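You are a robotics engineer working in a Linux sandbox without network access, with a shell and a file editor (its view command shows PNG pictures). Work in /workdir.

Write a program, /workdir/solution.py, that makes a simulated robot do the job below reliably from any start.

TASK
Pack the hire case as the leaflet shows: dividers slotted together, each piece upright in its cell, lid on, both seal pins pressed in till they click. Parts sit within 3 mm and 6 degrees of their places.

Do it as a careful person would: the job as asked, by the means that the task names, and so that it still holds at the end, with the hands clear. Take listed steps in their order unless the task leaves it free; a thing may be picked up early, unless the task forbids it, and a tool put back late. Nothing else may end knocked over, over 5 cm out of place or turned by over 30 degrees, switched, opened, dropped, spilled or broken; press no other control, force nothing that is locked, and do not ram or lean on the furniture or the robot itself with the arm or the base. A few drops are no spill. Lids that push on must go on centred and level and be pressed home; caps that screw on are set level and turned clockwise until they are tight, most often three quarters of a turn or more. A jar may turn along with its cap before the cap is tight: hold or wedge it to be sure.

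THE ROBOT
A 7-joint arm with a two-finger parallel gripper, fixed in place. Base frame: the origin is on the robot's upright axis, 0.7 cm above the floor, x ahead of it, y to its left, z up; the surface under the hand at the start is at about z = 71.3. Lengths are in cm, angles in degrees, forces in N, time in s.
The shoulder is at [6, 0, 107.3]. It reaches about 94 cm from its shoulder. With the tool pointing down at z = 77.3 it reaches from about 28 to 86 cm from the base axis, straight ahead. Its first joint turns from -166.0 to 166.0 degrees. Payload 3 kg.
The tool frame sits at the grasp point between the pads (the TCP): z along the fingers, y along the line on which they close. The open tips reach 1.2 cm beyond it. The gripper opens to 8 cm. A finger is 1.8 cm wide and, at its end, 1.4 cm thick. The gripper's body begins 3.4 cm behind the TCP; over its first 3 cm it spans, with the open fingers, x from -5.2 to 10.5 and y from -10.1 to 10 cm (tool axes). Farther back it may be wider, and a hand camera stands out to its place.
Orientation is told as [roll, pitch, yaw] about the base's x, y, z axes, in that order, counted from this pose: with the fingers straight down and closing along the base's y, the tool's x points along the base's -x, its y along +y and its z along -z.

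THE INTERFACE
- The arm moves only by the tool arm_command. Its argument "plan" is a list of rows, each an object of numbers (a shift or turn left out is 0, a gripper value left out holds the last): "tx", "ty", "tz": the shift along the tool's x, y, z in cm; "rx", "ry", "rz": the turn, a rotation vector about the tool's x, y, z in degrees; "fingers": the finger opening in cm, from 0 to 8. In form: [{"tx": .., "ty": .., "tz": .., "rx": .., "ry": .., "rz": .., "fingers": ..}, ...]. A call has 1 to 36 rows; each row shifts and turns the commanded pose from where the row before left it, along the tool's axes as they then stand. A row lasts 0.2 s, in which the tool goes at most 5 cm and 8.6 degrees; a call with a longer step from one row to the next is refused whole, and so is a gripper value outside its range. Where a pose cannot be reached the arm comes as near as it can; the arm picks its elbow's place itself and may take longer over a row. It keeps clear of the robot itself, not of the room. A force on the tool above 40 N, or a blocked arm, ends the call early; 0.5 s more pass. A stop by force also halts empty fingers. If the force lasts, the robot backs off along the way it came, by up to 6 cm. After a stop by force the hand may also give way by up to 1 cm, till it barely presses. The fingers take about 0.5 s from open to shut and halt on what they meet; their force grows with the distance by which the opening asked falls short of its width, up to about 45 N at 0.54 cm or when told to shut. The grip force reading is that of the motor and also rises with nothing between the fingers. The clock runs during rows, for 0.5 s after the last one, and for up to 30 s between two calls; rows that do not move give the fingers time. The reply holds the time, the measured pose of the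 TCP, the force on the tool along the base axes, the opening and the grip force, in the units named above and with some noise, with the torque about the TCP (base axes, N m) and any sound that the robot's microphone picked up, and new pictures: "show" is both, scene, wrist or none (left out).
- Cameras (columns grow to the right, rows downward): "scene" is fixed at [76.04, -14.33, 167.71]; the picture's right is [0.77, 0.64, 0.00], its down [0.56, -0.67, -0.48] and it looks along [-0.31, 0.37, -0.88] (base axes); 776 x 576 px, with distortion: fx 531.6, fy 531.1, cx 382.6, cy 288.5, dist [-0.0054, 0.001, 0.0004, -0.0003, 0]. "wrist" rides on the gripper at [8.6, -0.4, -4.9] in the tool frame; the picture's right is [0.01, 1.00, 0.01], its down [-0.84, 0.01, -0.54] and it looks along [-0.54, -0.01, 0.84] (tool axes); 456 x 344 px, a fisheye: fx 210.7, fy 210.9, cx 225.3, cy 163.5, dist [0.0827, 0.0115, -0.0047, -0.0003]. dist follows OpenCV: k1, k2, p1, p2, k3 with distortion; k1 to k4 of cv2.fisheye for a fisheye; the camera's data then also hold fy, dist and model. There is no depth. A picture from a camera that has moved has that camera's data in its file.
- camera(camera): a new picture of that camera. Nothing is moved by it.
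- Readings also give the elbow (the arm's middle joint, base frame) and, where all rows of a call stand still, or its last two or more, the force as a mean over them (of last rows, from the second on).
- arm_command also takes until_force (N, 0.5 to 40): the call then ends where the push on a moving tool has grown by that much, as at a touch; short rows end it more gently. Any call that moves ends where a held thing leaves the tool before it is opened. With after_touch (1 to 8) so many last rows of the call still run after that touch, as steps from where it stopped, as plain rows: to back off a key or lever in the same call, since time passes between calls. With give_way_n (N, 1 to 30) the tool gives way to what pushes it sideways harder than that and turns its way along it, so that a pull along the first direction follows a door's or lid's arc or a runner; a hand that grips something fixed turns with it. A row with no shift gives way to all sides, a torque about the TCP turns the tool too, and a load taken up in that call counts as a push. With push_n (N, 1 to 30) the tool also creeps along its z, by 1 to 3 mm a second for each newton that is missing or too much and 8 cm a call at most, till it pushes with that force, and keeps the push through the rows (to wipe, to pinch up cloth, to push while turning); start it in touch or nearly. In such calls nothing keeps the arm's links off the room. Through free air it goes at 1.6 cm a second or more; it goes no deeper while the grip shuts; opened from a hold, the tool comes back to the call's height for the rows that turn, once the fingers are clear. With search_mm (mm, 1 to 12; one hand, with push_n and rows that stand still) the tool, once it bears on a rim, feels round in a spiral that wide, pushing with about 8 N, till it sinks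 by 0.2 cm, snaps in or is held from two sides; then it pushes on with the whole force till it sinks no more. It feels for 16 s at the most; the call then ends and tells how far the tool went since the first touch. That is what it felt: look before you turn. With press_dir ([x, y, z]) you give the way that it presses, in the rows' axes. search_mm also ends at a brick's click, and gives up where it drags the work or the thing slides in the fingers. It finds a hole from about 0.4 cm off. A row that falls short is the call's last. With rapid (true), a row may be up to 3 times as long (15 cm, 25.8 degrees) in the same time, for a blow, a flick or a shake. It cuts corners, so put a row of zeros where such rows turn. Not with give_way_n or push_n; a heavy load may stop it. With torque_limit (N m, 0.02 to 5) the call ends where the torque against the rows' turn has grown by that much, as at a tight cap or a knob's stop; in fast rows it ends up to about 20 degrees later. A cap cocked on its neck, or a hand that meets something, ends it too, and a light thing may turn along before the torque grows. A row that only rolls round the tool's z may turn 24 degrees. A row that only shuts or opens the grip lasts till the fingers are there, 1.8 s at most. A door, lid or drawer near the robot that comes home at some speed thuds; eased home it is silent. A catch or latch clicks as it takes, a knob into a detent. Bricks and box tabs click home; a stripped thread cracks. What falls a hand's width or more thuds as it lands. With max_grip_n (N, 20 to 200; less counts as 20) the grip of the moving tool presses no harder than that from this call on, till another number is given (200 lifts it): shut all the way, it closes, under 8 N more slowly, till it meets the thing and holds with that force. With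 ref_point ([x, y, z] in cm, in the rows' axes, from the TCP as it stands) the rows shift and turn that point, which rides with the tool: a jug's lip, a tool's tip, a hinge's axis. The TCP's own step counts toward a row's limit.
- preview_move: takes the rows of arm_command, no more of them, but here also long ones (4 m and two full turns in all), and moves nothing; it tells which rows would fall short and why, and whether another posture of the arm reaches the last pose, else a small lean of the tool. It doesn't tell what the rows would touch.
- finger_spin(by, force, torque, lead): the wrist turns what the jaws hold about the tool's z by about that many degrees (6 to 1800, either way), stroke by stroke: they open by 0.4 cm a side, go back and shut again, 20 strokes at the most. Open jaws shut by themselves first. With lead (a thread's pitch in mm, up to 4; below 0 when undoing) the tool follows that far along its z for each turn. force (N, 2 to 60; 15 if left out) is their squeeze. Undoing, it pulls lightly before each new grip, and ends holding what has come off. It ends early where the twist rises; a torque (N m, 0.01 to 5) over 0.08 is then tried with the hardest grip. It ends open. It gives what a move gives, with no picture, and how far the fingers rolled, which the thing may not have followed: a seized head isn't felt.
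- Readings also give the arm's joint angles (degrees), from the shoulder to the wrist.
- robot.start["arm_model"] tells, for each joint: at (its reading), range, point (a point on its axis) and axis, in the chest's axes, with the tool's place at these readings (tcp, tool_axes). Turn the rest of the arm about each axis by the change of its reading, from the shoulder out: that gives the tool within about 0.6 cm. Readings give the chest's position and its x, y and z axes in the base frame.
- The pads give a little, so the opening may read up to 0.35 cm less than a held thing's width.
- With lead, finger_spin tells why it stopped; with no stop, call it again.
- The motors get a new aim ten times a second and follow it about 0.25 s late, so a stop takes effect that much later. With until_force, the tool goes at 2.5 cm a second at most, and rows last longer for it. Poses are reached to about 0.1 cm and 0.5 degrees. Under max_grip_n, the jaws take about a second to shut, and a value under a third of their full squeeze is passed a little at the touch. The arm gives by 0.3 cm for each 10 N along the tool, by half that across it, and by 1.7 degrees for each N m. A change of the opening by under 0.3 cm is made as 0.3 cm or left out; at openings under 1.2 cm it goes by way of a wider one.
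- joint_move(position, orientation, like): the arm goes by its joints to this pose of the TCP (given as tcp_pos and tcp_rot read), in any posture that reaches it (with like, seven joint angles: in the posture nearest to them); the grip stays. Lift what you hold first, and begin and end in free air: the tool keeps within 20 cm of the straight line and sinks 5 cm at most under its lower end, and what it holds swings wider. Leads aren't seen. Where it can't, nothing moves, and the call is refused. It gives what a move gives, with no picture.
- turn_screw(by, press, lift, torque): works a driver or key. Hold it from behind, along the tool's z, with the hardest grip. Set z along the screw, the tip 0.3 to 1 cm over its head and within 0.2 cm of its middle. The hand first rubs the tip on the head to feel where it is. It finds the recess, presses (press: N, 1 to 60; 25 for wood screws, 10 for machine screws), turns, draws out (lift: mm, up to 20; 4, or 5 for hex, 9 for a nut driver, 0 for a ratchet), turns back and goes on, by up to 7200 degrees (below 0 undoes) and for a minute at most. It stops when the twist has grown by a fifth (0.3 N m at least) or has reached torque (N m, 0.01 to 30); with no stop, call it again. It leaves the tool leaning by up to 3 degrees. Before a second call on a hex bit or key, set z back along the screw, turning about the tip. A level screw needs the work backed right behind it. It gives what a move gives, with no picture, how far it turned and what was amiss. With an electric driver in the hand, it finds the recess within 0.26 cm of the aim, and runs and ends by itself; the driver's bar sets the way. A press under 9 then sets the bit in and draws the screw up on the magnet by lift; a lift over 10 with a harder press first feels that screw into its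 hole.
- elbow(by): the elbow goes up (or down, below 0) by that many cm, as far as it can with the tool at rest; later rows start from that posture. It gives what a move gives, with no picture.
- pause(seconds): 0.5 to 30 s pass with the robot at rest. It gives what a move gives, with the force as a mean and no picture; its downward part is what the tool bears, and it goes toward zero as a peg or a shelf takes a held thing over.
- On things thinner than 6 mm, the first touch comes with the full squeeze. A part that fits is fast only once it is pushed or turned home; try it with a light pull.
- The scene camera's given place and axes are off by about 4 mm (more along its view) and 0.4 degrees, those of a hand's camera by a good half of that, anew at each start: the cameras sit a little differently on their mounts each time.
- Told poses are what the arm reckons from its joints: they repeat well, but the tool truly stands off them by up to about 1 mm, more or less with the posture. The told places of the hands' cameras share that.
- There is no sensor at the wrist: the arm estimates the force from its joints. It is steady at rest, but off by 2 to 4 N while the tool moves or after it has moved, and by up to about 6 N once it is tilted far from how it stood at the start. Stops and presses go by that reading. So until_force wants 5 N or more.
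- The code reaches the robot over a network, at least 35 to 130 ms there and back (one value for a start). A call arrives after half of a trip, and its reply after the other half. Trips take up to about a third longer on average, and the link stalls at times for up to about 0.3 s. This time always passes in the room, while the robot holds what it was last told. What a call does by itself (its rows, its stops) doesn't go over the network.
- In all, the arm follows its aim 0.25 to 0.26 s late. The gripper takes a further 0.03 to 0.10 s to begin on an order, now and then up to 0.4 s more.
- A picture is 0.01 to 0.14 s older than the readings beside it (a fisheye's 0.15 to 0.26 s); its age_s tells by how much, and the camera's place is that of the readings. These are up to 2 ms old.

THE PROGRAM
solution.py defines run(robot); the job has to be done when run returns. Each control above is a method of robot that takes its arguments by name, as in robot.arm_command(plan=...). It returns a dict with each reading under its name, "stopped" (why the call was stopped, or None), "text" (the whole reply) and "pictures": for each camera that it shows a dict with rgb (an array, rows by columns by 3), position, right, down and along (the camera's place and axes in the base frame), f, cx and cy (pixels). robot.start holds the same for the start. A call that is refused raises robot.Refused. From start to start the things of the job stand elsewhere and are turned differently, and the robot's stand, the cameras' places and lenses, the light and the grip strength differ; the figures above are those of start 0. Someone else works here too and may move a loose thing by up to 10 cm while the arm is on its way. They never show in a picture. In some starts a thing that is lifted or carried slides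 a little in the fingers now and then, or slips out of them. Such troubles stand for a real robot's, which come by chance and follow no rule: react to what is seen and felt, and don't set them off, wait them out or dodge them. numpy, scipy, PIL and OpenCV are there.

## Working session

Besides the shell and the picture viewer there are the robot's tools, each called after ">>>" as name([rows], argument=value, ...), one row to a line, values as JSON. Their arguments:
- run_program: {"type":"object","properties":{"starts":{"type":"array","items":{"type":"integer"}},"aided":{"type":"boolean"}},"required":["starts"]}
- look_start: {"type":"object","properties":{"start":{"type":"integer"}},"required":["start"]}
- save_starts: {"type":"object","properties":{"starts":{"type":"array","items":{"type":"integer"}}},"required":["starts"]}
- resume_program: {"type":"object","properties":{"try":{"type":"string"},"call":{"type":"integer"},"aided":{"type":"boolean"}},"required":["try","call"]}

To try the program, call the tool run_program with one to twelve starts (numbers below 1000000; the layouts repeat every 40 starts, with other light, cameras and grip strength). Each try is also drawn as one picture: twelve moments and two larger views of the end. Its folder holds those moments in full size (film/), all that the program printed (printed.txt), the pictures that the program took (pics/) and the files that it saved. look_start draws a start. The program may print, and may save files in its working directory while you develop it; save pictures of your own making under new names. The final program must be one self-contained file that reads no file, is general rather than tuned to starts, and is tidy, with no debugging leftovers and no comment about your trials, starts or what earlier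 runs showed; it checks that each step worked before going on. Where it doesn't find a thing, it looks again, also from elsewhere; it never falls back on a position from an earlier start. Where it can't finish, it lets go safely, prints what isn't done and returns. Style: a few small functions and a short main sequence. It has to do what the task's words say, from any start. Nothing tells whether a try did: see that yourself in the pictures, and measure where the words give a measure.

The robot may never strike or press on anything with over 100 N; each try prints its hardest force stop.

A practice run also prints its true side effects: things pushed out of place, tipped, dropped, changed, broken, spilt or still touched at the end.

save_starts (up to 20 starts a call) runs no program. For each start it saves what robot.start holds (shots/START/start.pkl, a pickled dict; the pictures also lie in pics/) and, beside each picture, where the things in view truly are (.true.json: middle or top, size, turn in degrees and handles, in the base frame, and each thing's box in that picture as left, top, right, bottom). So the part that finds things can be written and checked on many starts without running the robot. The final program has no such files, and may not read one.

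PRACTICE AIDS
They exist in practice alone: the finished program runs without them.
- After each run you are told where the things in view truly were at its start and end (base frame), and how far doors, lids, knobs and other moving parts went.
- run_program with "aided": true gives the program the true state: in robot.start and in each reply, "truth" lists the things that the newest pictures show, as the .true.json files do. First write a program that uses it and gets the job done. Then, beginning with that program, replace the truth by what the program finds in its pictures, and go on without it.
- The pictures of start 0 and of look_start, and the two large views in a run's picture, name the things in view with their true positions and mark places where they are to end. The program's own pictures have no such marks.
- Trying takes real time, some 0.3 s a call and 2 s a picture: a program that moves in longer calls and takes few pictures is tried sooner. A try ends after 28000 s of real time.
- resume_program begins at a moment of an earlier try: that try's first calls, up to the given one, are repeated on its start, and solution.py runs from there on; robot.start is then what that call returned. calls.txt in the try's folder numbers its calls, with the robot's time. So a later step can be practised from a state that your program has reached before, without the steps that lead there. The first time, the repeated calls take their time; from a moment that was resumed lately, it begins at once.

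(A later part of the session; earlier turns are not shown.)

View /tmp/a.png

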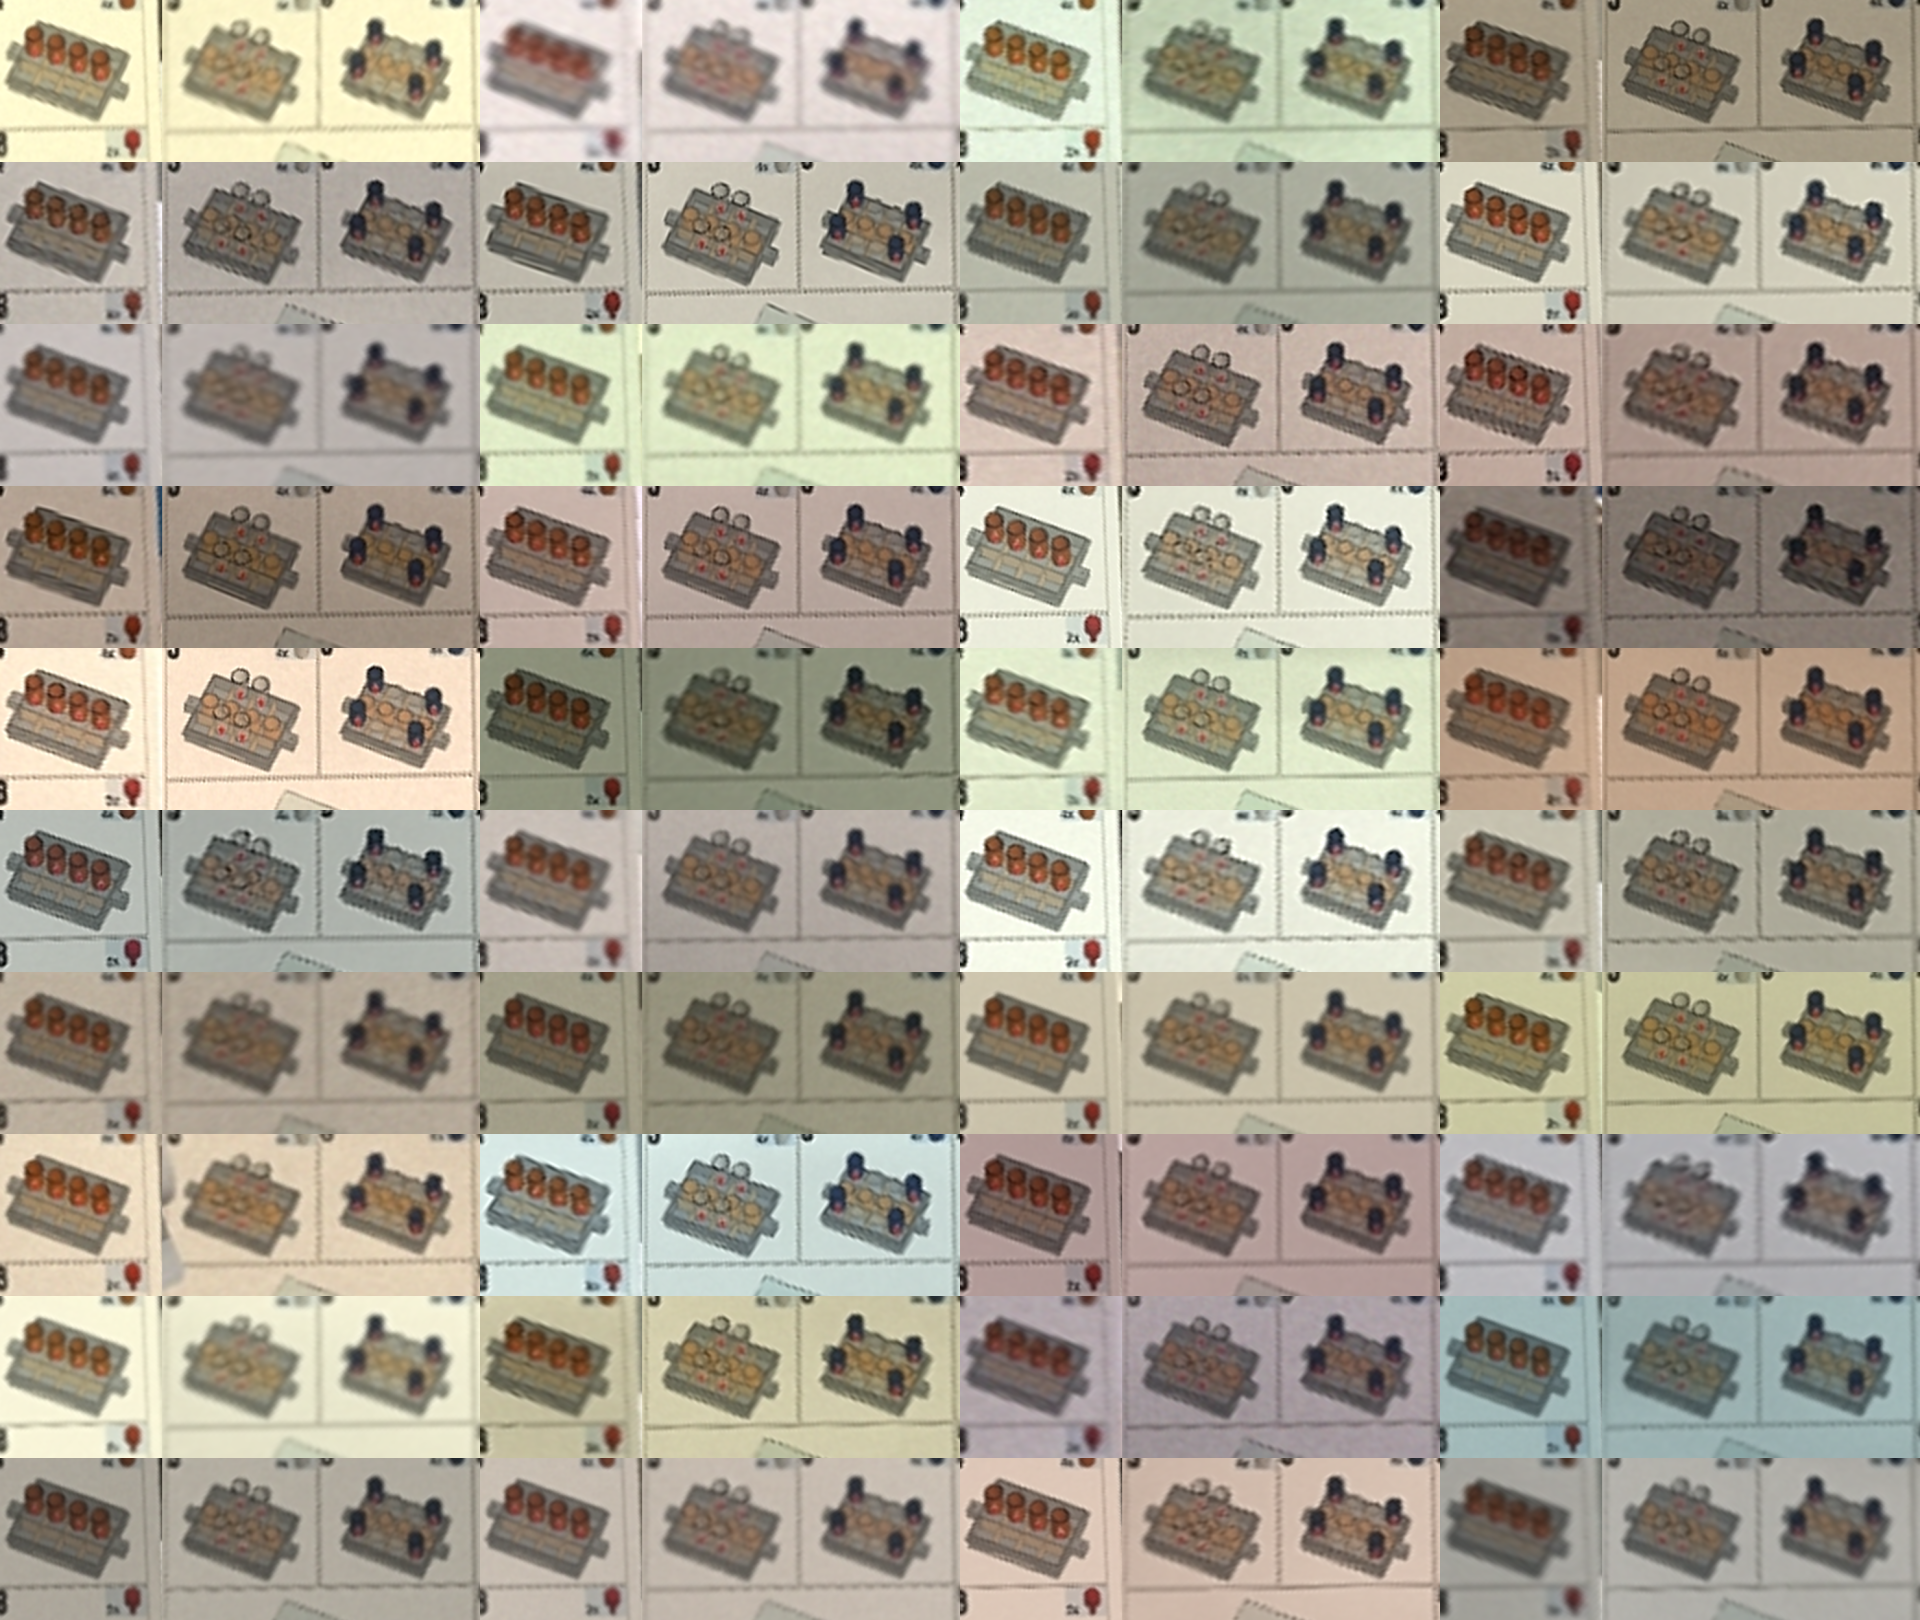

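View /tmp/b.png

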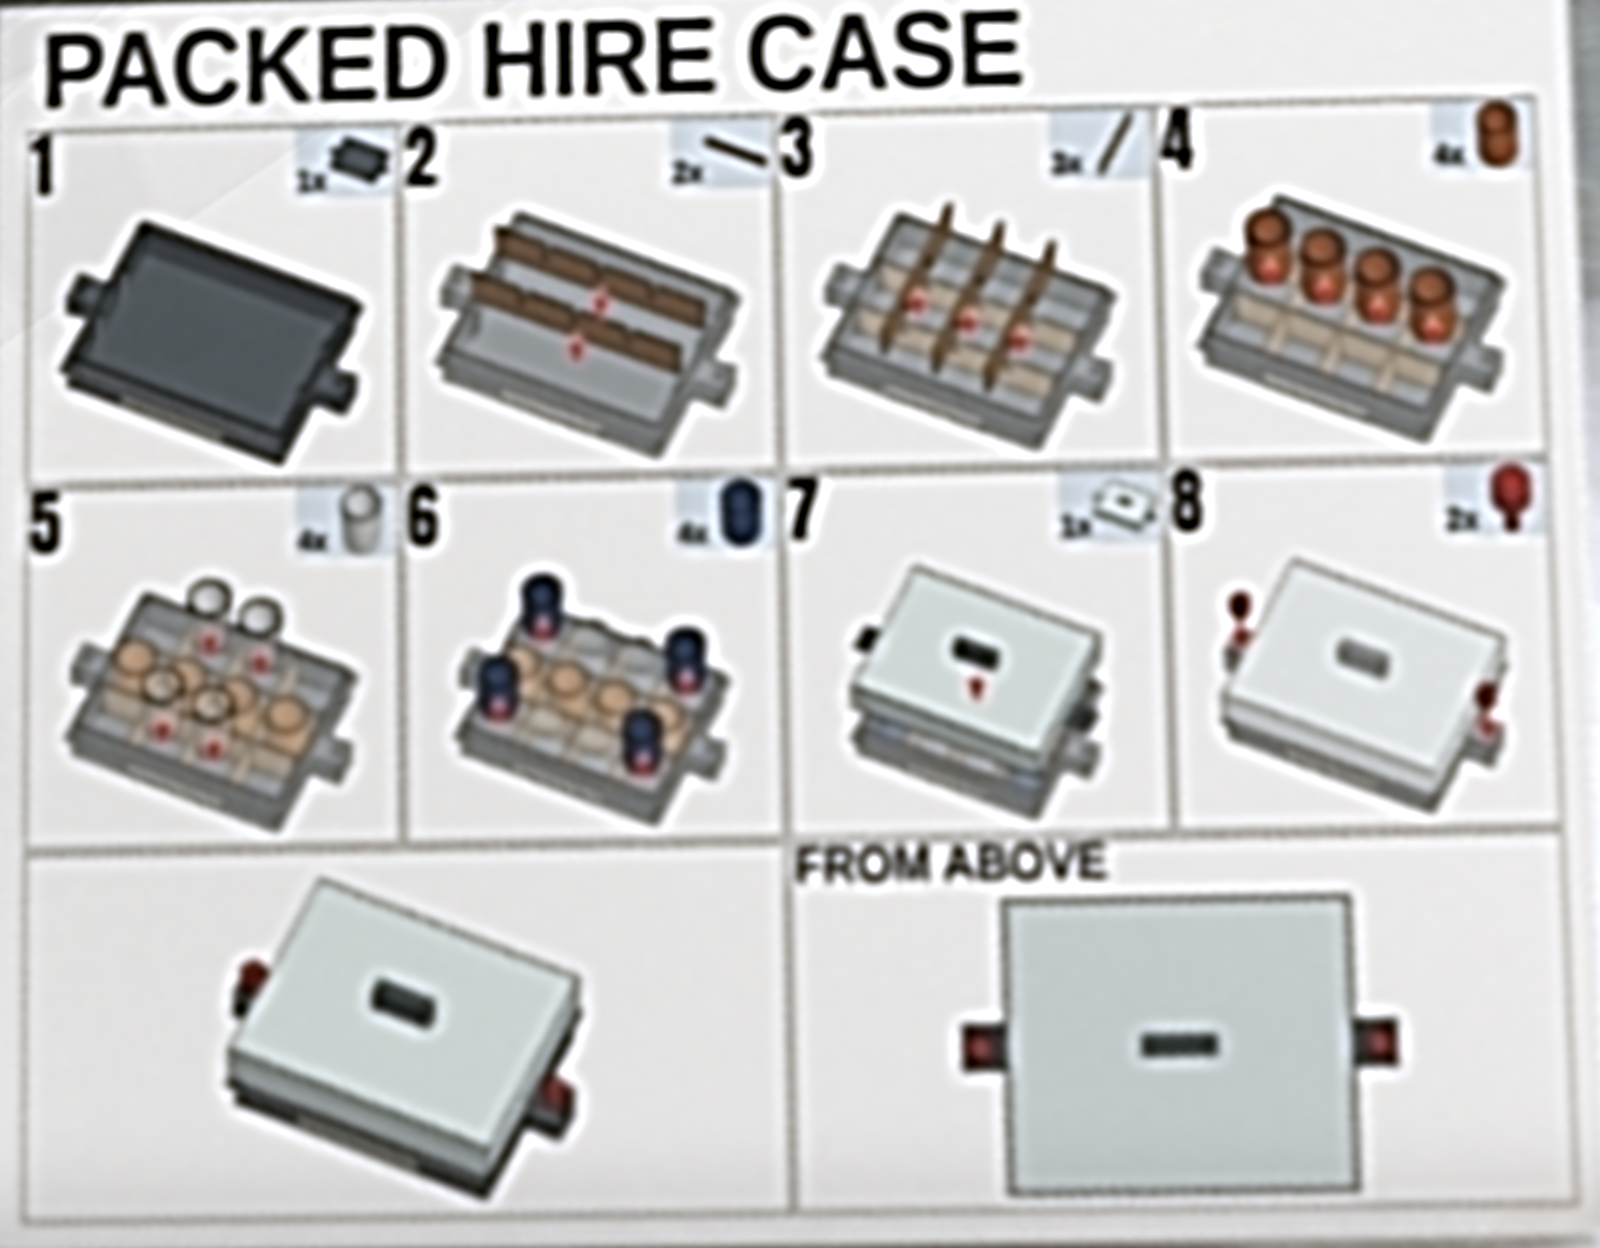

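```bash
cd /workdir; cat > /tmp/st.py <<'E'
import json,pickle,numpy as np
names={}
for i in range(40):
    s=pickle.load(open(f'shots/{i}/start.pkl','rb'))
    T=json.load(open(f'shots/{i}/pics/000_scene.true.json'))['things']
    W=json.load(open(f'shots/{i}/pics/000_wrist.true.json'))['things']
    for t in T+W:
        if t['name'] not in ('long divider','short divider','shot glass','votive glass','sauce pot'): names.setdefault(t['name'],[]).append((i,t))
    d=[t for t in T if 'divider' in t['name']]
    c=[t for t in T if 'divider' not in t['name']]
    P=np.array([t['centre'][:2] for t in c]); D=np.linalg.norm(P[:,None]-P,axis=2)+np.eye(len(P))*99
    r=np.linalg.norm(P-[6,0],axis=1)
    p=s['pictures']
    print(i,s['tcp_pos'],s['tcp_rot'][2],'L',d[0]['size'][0],'z',d[0]['foot_top_z'][0],[int(t['yaw']) for t in d],[t['tilt'] for t in d if t['tilt']],d[0]['centre'][:2],'r %.0f-%.0f'%(r.min(),r.max()),'gap %.1f'%(D.min()-c[0]['size'][0]),'tilt',max(t['tilt'] for t in c),'f',p['wrist']['f'],p['wrist']['model'][0],np.round(p['wrist']['position']-s['tcp_pos'],1),np.round(p['wrist']['along'],2))
for k,v in names.items():
    print(k,len(v))
    for x in v[:5]: print('  ',x)
E
python3 /tmp/st.py
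```

```text
0 [14.23, 35.52, 99.27] 0.0 L 22.6 z 71.9 [135, 135, 135, 135, 135] [] [15.4, 44.8] r 27-71 gap 2.9 tilt 10 f 210.7 f [-8.6 -0.5  5. ] [ 0.55 -0.01 -0.84]
1 [43.38, 12.69, 99.81] 0.0 L 22.6 z 73.4 [143, 139, 139, 139, 139] [] [16.4, 62.9] r 46-86 gap 1.9 tilt 10 f 212.4 f [-9.1 -0.5  5.1] [ 0.51 -0.05 -0.86]
2 [40.11, 24.38, 99.69] -0.1 L 23.2 z 72.4 [130, 130, 133, 130, 130] [] [17.8, 44.6] r 32-75 gap 2.6 tilt 10 f 198.3 f [-9.  -0.3  5.1] [ 0.53 -0.03 -0.85]
3 [39.43, 11.45, 101.81] 0.0 L 24.2 z 72.0 [136, 136, 136, 136, 136] [] [9.3, 52.1] r 33-64 gap -0.2 tilt 12 f 187.3 f [-9.4 -0.5  5.4] [ 0.51  0.05 -0.86]
4 [50.64, 20.69, 102.48] 0.0 L 22.8 z 72.5 [137, 136, 136, 136, 136] [] [16.2, 61.5] r 46-83 gap 3.2 tilt 9 f 209.2 f [-9.3 -0.4  5.5] [ 0.63  0.06 -0.78]
5 [43.25, 17.78, 106.58] 0.0 L 23.5 z 72.5 [136, 136, 130, -50, 133] [] [17.5, 59.8] r 43-83 gap 1.9 tilt 0 f 192.7 f [-8.6 -0.2  5.4] [ 0.51  0.06 -0.86]
6 [25.39, 33.88, 96.69] 0.0 L 24.1 z 72.0 [138, 138, 137, 138, 138] [] [7.5, 49.3] r 31-70 gap 2.3 tilt 15 f 202.5 f [-9.  -0.6  5.3] [ 0.62 -0.03 -0.78]
7 [28.99, 47.2, 106.87] 0.0 L 23.6 z 71.8 [131, 138, 131, 131, 135] [] [21.1, 47.0] r 36-77 gap 2.4 tilt 11 f 192.3 f [-9.   0.1  5.6] [ 0.54 -0.05 -0.84]
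8 [36.4, 42.5, 102.98] 0.4 L 22.6 z 73.3 [141, 141, 141, 141, 141] [] [16.3, 61.4] r 54-88 gap 2.1 tilt 10 f 195.8 f [-8.8  0.4  5.6] [ 0.52  0.02 -0.85]
9 [4.76, 42.13, 99.56] 0.0 L 23.1 z 71.8 [139, 139, -29, 139, 136] [] [25.9, 57.0] r 51-82 gap 2.5 tilt 10 f 194.8 f [-8.9 -0.4  5. ] [ 0.5   0.03 -0.87]
10 [44.72, 23.44, 98.78] -0.1 L 24.2 z 72.0 [138, 138, 138, 138, 138] [] [20.4, 48.9] r 47-80 gap 0.6 tilt 14 f 198.3 f [-8.6  0.3  5.3] [ 0.51 -0.01 -0.86]
11 [-6.77, 48.06, 105.78] 0.1 L 24.1 z 73.4 [130, 136, 135, -38, 136] [] [0.0, 69.1] r 38-71 gap 1.4 tilt 13 f 201.2 f [-9.1 -0.1  5.4] [ 0.61 -0.03 -0.79]
12 [48.37, 3.31, 96.77] 0.0 L 23.7 z 71.8 [132, 129, -52, 132, 129] [] [30.5, 53.8] r 46-87 gap 2.1 tilt 12 f 180.7 f [-8.7 -0.2  5.4] [ 0.62 -0.02 -0.78]
13 [43.31, 26.27, 101.43] 0.0 L 22.9 z 71.6 [140, 140, 140, 140, 140] [] [12.5, 67.1] r 45-84 gap 2.9 tilt 11 f 210.8 f [-8.5 -0.5  5.2] [ 0.5   0.01 -0.87]
14 [41.39, 25.27, 100.73] -0.1 L 22.9 z 71.7 [130, 131, 131, 131, 131] [] [24.4, 43.7] r 41-80 gap 3.0 tilt 13 f 202.2 f [-9.  -0.1  5.6] [ 0.63  0.01 -0.78]
15 [48.95, 17.49, 101.73] -0.1 L 24.1 z 73.2 [138, 138, 138, 138, -42] [] [3.5, 57.1] r 32-68 gap 2.8 tilt 16 f 210.8 f [-8.5  0.4  5.1] [ 0.57 -0.   -0.82]
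16 [50.43, 18.64, 100.69] 0.0 L 22.7 z 73.0 [131, 134, -48, 131, 131] [] [23.2, 48.5] r 34-82 gap 1.1 tilt 11 f 199.0 f [-9.3  0.3  5.4] [ 0.62 -0.06 -0.78]
17 [40.82, 26.17, 100.38] -0.1 L 23.9 z 73.5 [132, -49, 131, 131, 131] [] [27.9, 56.6] r 48-82 gap 1.9 tilt 12 f 202.0 f [-8.3  0.   5. ] [ 0.6 -0.  -0.8]
18 [54.67, -3.62, 101.38] 0.0 L 22.9 z 72.2 [91, 91, -89, -95, 84] [] [42.3, 25.4] r 28-77 gap 2.6 tilt 16 f 193.7 f [-8.8 -0.4  5.1] [ 0.53 -0.06 -0.85]
19 [46.8, 17.07, 100.27] 0.0 L 24.0 z 71.8 [140, 140, 140, 140, 140] [] [14.2, 45.0] r 32-74 gap 3.1 tilt 12 f 194.5 f [-9.   0.4  5.3] [ 0.53  0.05 -0.85]
20 [46.04, 28.02, 99.22] 0.0 L 22.9 z 72.0 [132, 132, 132, 132, 134] [] [19.5, 50.1] r 34-78 gap 1.8 tilt 16 f 200.4 f [-9.  -0.2  5.3] [ 0.51  0.   -0.86]
21 [48.48, 1.0, 100.86] 0.0 L 23.6 z 73.1 [130, 130, 130, 130, 130] [] [32.5, 52.1] r 47-86 gap -0.0 tilt 0 f 203.1 f [-8.7  0.1  5.3] [ 0.51 -0.03 -0.86]
22 [16.84, 38.46, 102.52] 0.0 L 23.0 z 72.6 [132, 132, 132, 132, -47] [] [30.4, 50.3] r 44-90 gap 1.4 tilt 10 f 191.5 f [-8.6  0.2  5. ] [ 0.54 -0.02 -0.84]
23 [47.71, 8.5, 100.73] 0.0 L 22.9 z 73.2 [133, 134, 126, 133, 133] [] [29.3, 46.6] r 39-88 gap 2.2 tilt 10 f 197.8 f [-8.3 -0.3  5. ] [ 0.56  0.03 -0.83]
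24 [45.56, 25.83, 104.89] 0.0 L 24.1 z 72.4 [98, 97, 90, -83, 97] [] [39.1, 39.5] r 29-67 gap 1.5 tilt 11 f 188.4 f [-9.1  0.4  5. ] [ 0.56  0.05 -0.83]
25 [48.48, 23.48, 100.42] 0.0 L 23.8 z 72.7 [129, 129, 125, 129, 129] [] [27.9, 50.0] r 41-82 gap 2.4 tilt 11 f 203.2 f [-9.3 -0.1  5.5] [ 0.55 -0.04 -0.83]
26 [26.09, 43.01, 99.77] 0.0 L 24.2 z 73.6 [-43, 137, 137, 142, 137] [] [17.3, 41.5] r 29-73 gap 2.3 tilt 10 f 190.2 f [-8.6  0.   5.2] [ 0.52  0.01 -0.85]
27 [47.55, 5.04, 101.43] 0.0 L 22.9 z 73.1 [140, 140, 140, 140, -39] [] [16.1, 44.4] r 36-77 gap 1.1 tilt 13 f 213.7 f [-8.4 -0.5  5.3] [ 0.62  0.01 -0.78]
28 [40.49, 24.91, 106.63] 0.0 L 23.3 z 73.2 [136, 136, 136, 136, 135] [] [12.5, 52.1] r 39-76 gap 2.1 tilt 10 f 199.3 f [-8.3  0.2  5.1] [ 0.55  0.01 -0.83]
29 [40.71, 3.54, 102.81] -0.1 L 23.5 z 72.4 [131, 131, 127, 131, 132] [] [25.7, 48.7] r 40-80 gap 1.4 tilt 14 f 205.2 f [-8.2 -0.4  4.9] [ 0.53 -0.07 -0.85]
30 [18.25, 36.67, 100.63] 0.0 L 23.5 z 71.7 [131, 131, 131, 131, 131] [] [21.8, 56.2] r 46-81 gap 2.0 tilt 13 f 197.6 f [-9.   0.1  5.2] [ 0.63 -0.01 -0.78]
31 [13.77, 36.2, 98.31] -0.1 L 24.3 z 72.5 [138, 138, -42, 132, 138] [] [10.0, 60.1] r 43-78 gap 1.1 tilt 0 f 189.1 f [-8.7  0.3  5.4] [ 0.52  0.01 -0.85]
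32 [14.21, 39.57, 98.49] -0.2 L 23.8 z 72.6 [136, 136, 136, 130, 133] [] [19.7, 64.5] r 45-87 gap 1.3 tilt 13 f 196.4 f [-8.6  0.   5.5] [ 0.62  0.05 -0.79]
33 [54.43, -1.82, 102.84] 0.1 L 22.5 z 73.4 [137, 138, 136, 137, 137] [] [9.6, 55.5] r 39-71 gap 2.5 tilt 14 f 193.3 f [-9.3  0.2  5.4] [ 0.62 -0.01 -0.78]
34 [42.99, 12.88, 102.16] 0.1 L 23.6 z 72.8 [141, 141, 141, 142, 141] [] [20.8, 56.4] r 47-85 gap 2.6 tilt 11 f 202.9 f [-9.1  0.5  5.5] [ 0.57 -0.04 -0.82]
35 [42.61, 34.61, 102.23] 0.0 L 24.1 z 72.1 [-52, 128, 123, 120, 128] [] [18.9, 46.0] r 29-78 gap 2.6 tilt 15 f 202.7 f [-8.4 -0.4  5.2] [ 0.51  0.05 -0.86]
36 [20.3, 50.5, 103.13] 0.0 L 23.2 z 72.6 [135, 136, 139, 133, 136] [] [25.4, 57.3] r 47-84 gap 1.9 tilt 0 f 190.5 f [-9.2 -0.2  5.4] [ 0.49 -0.04 -0.87]
37 [35.61, 32.92, 105.84] 0.0 L 22.5 z 72.0 [-45, 135, 132, 135, 134] [] [24.6, 52.3] r 41-87 gap 2.8 tilt 11 f 190.3 f [-9.3 -0.1  5.3] [ 0.51  0.04 -0.86]
38 [33.37, 44.93, 105.52] 0.0 L 22.8 z 71.7 [136, 136, 136, 136, 136] [] [16.9, 54.3] r 39-82 gap 1.7 tilt 9 f 221.2 f [-9.   0.4  5. ] [ 0.59 -0.03 -0.8 ]
39 [46.38, 17.05, 103.88] 0.0 L 23.2 z 71.9 [141, 141, 141, 141, 141] [] [5.5, 55.8] r 33-78 gap 1.4 tilt 13 f 197.5 f [-9.1 -0.5  5. ] [ 0.57  0.04 -0.82]
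```

>>> look_start(start=5)

```text
clock: 0.0
tcp_pos: [43.25, 17.78, 106.58]
tcp_rot: [0.0, 0.0, 0.0]
ft_force: [0.0, 0.0, 0.0]
wrist_torque: [0.0, 0.0, 0.0]
width: 8.0
grasp_force: 0.2
joint angles: [25.1, -23.1, 0.4, 143.5, 0.2, 59.6, 25.4]
elbow: [1.6, -2.0, 139.6]
chest position: [-0.01, 0.01, 107.31]
chest axes: [[1.0, -0.0002, 0.0], [0.0002, 1.0, 0.0], [0.0, 0.0, 1.0]]
pictures: runs/003_start5/pics/000_scene.png, runs/003_start5/pics/000_wrist.png
```

View /workdir/runs/003_start5/pics/000_scene.png

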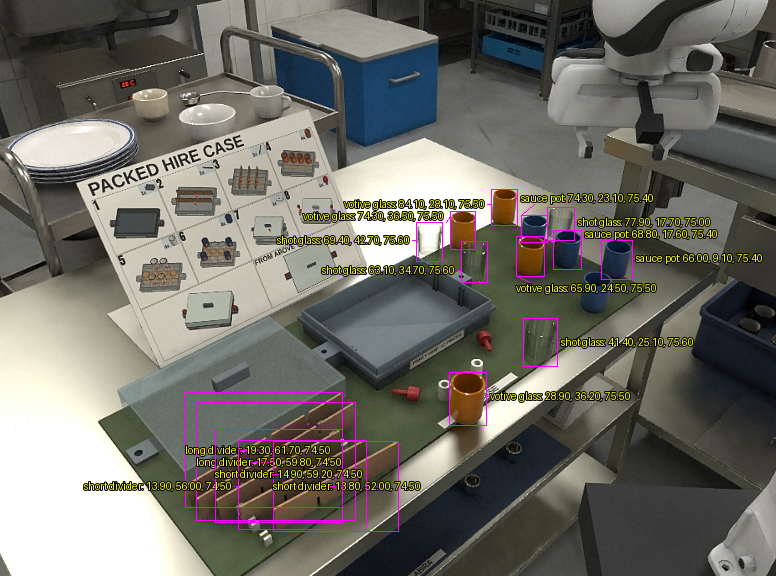

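```bash
cd /workdir; mkdir -p dev; cat > dev/top.py <<'E'
import json,pickle,numpy as np,cv2
def proj(p,P):
    d=P-p['position']; x=d@p['right']; y=d@p['down']; z=d@p['along']
    x=x/z;y=y/z;r=x*x+y*y;k1,k2,p1,p2,k3=p['dist']
    f=1+k1*r+k2*r*r
    return np.stack([p['f']*(x*f+2*p1*x*y+p2*(r+2*x*x))+p['cx'],p['fy']*(y*f+p1*(r+2*y*y)+2*p2*x*y)+p['cy']],-1)
o=[]
for i in range(40):
    s=pickle.load(open(f'shots/{i}/start.pkl','rb'))
    T=json.load(open(f'shots/{i}/pics/000_scene.true.json'))['things']
    d=[t for t in T if 'divider' in t['name']]
    a=np.radians(np.median([t['yaw']%180 for t in d]))
    c=np.mean([t['centre'] for t in d],0)
    u=-np.array([np.cos(a),np.sin(a),0]); v=np.cross([0,0,1],u)
    U,V=np.meshgrid(np.arange(-22,86,1/6),np.arange(42,-16,-1/6))
    P=c+U[...,None]*u+V[...,None]*v
    q=proj(s['pictures']['scene'],P).astype(np.float32)
    im=cv2.remap(s['pictures']['scene']['rgb'][...,::-1].copy(),q[...,0],q[...,1],cv2.INTER_CUBIC)
    cv2.putText(im,str(i),(5,25),0,1,(0,0,255),2)
    o.append(im)
o+= [o[0]*0]*5
for k in range(3):
    oo=o[8:][k*12:k*12+12]
    cv2.imwrite(f'/tmp/m{k}.png',np.vstack([np.hstack(oo[3*j:3*j+3]) for j in range(4)]))
E
python3 dev/top.py
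```

```text
(no output)
```

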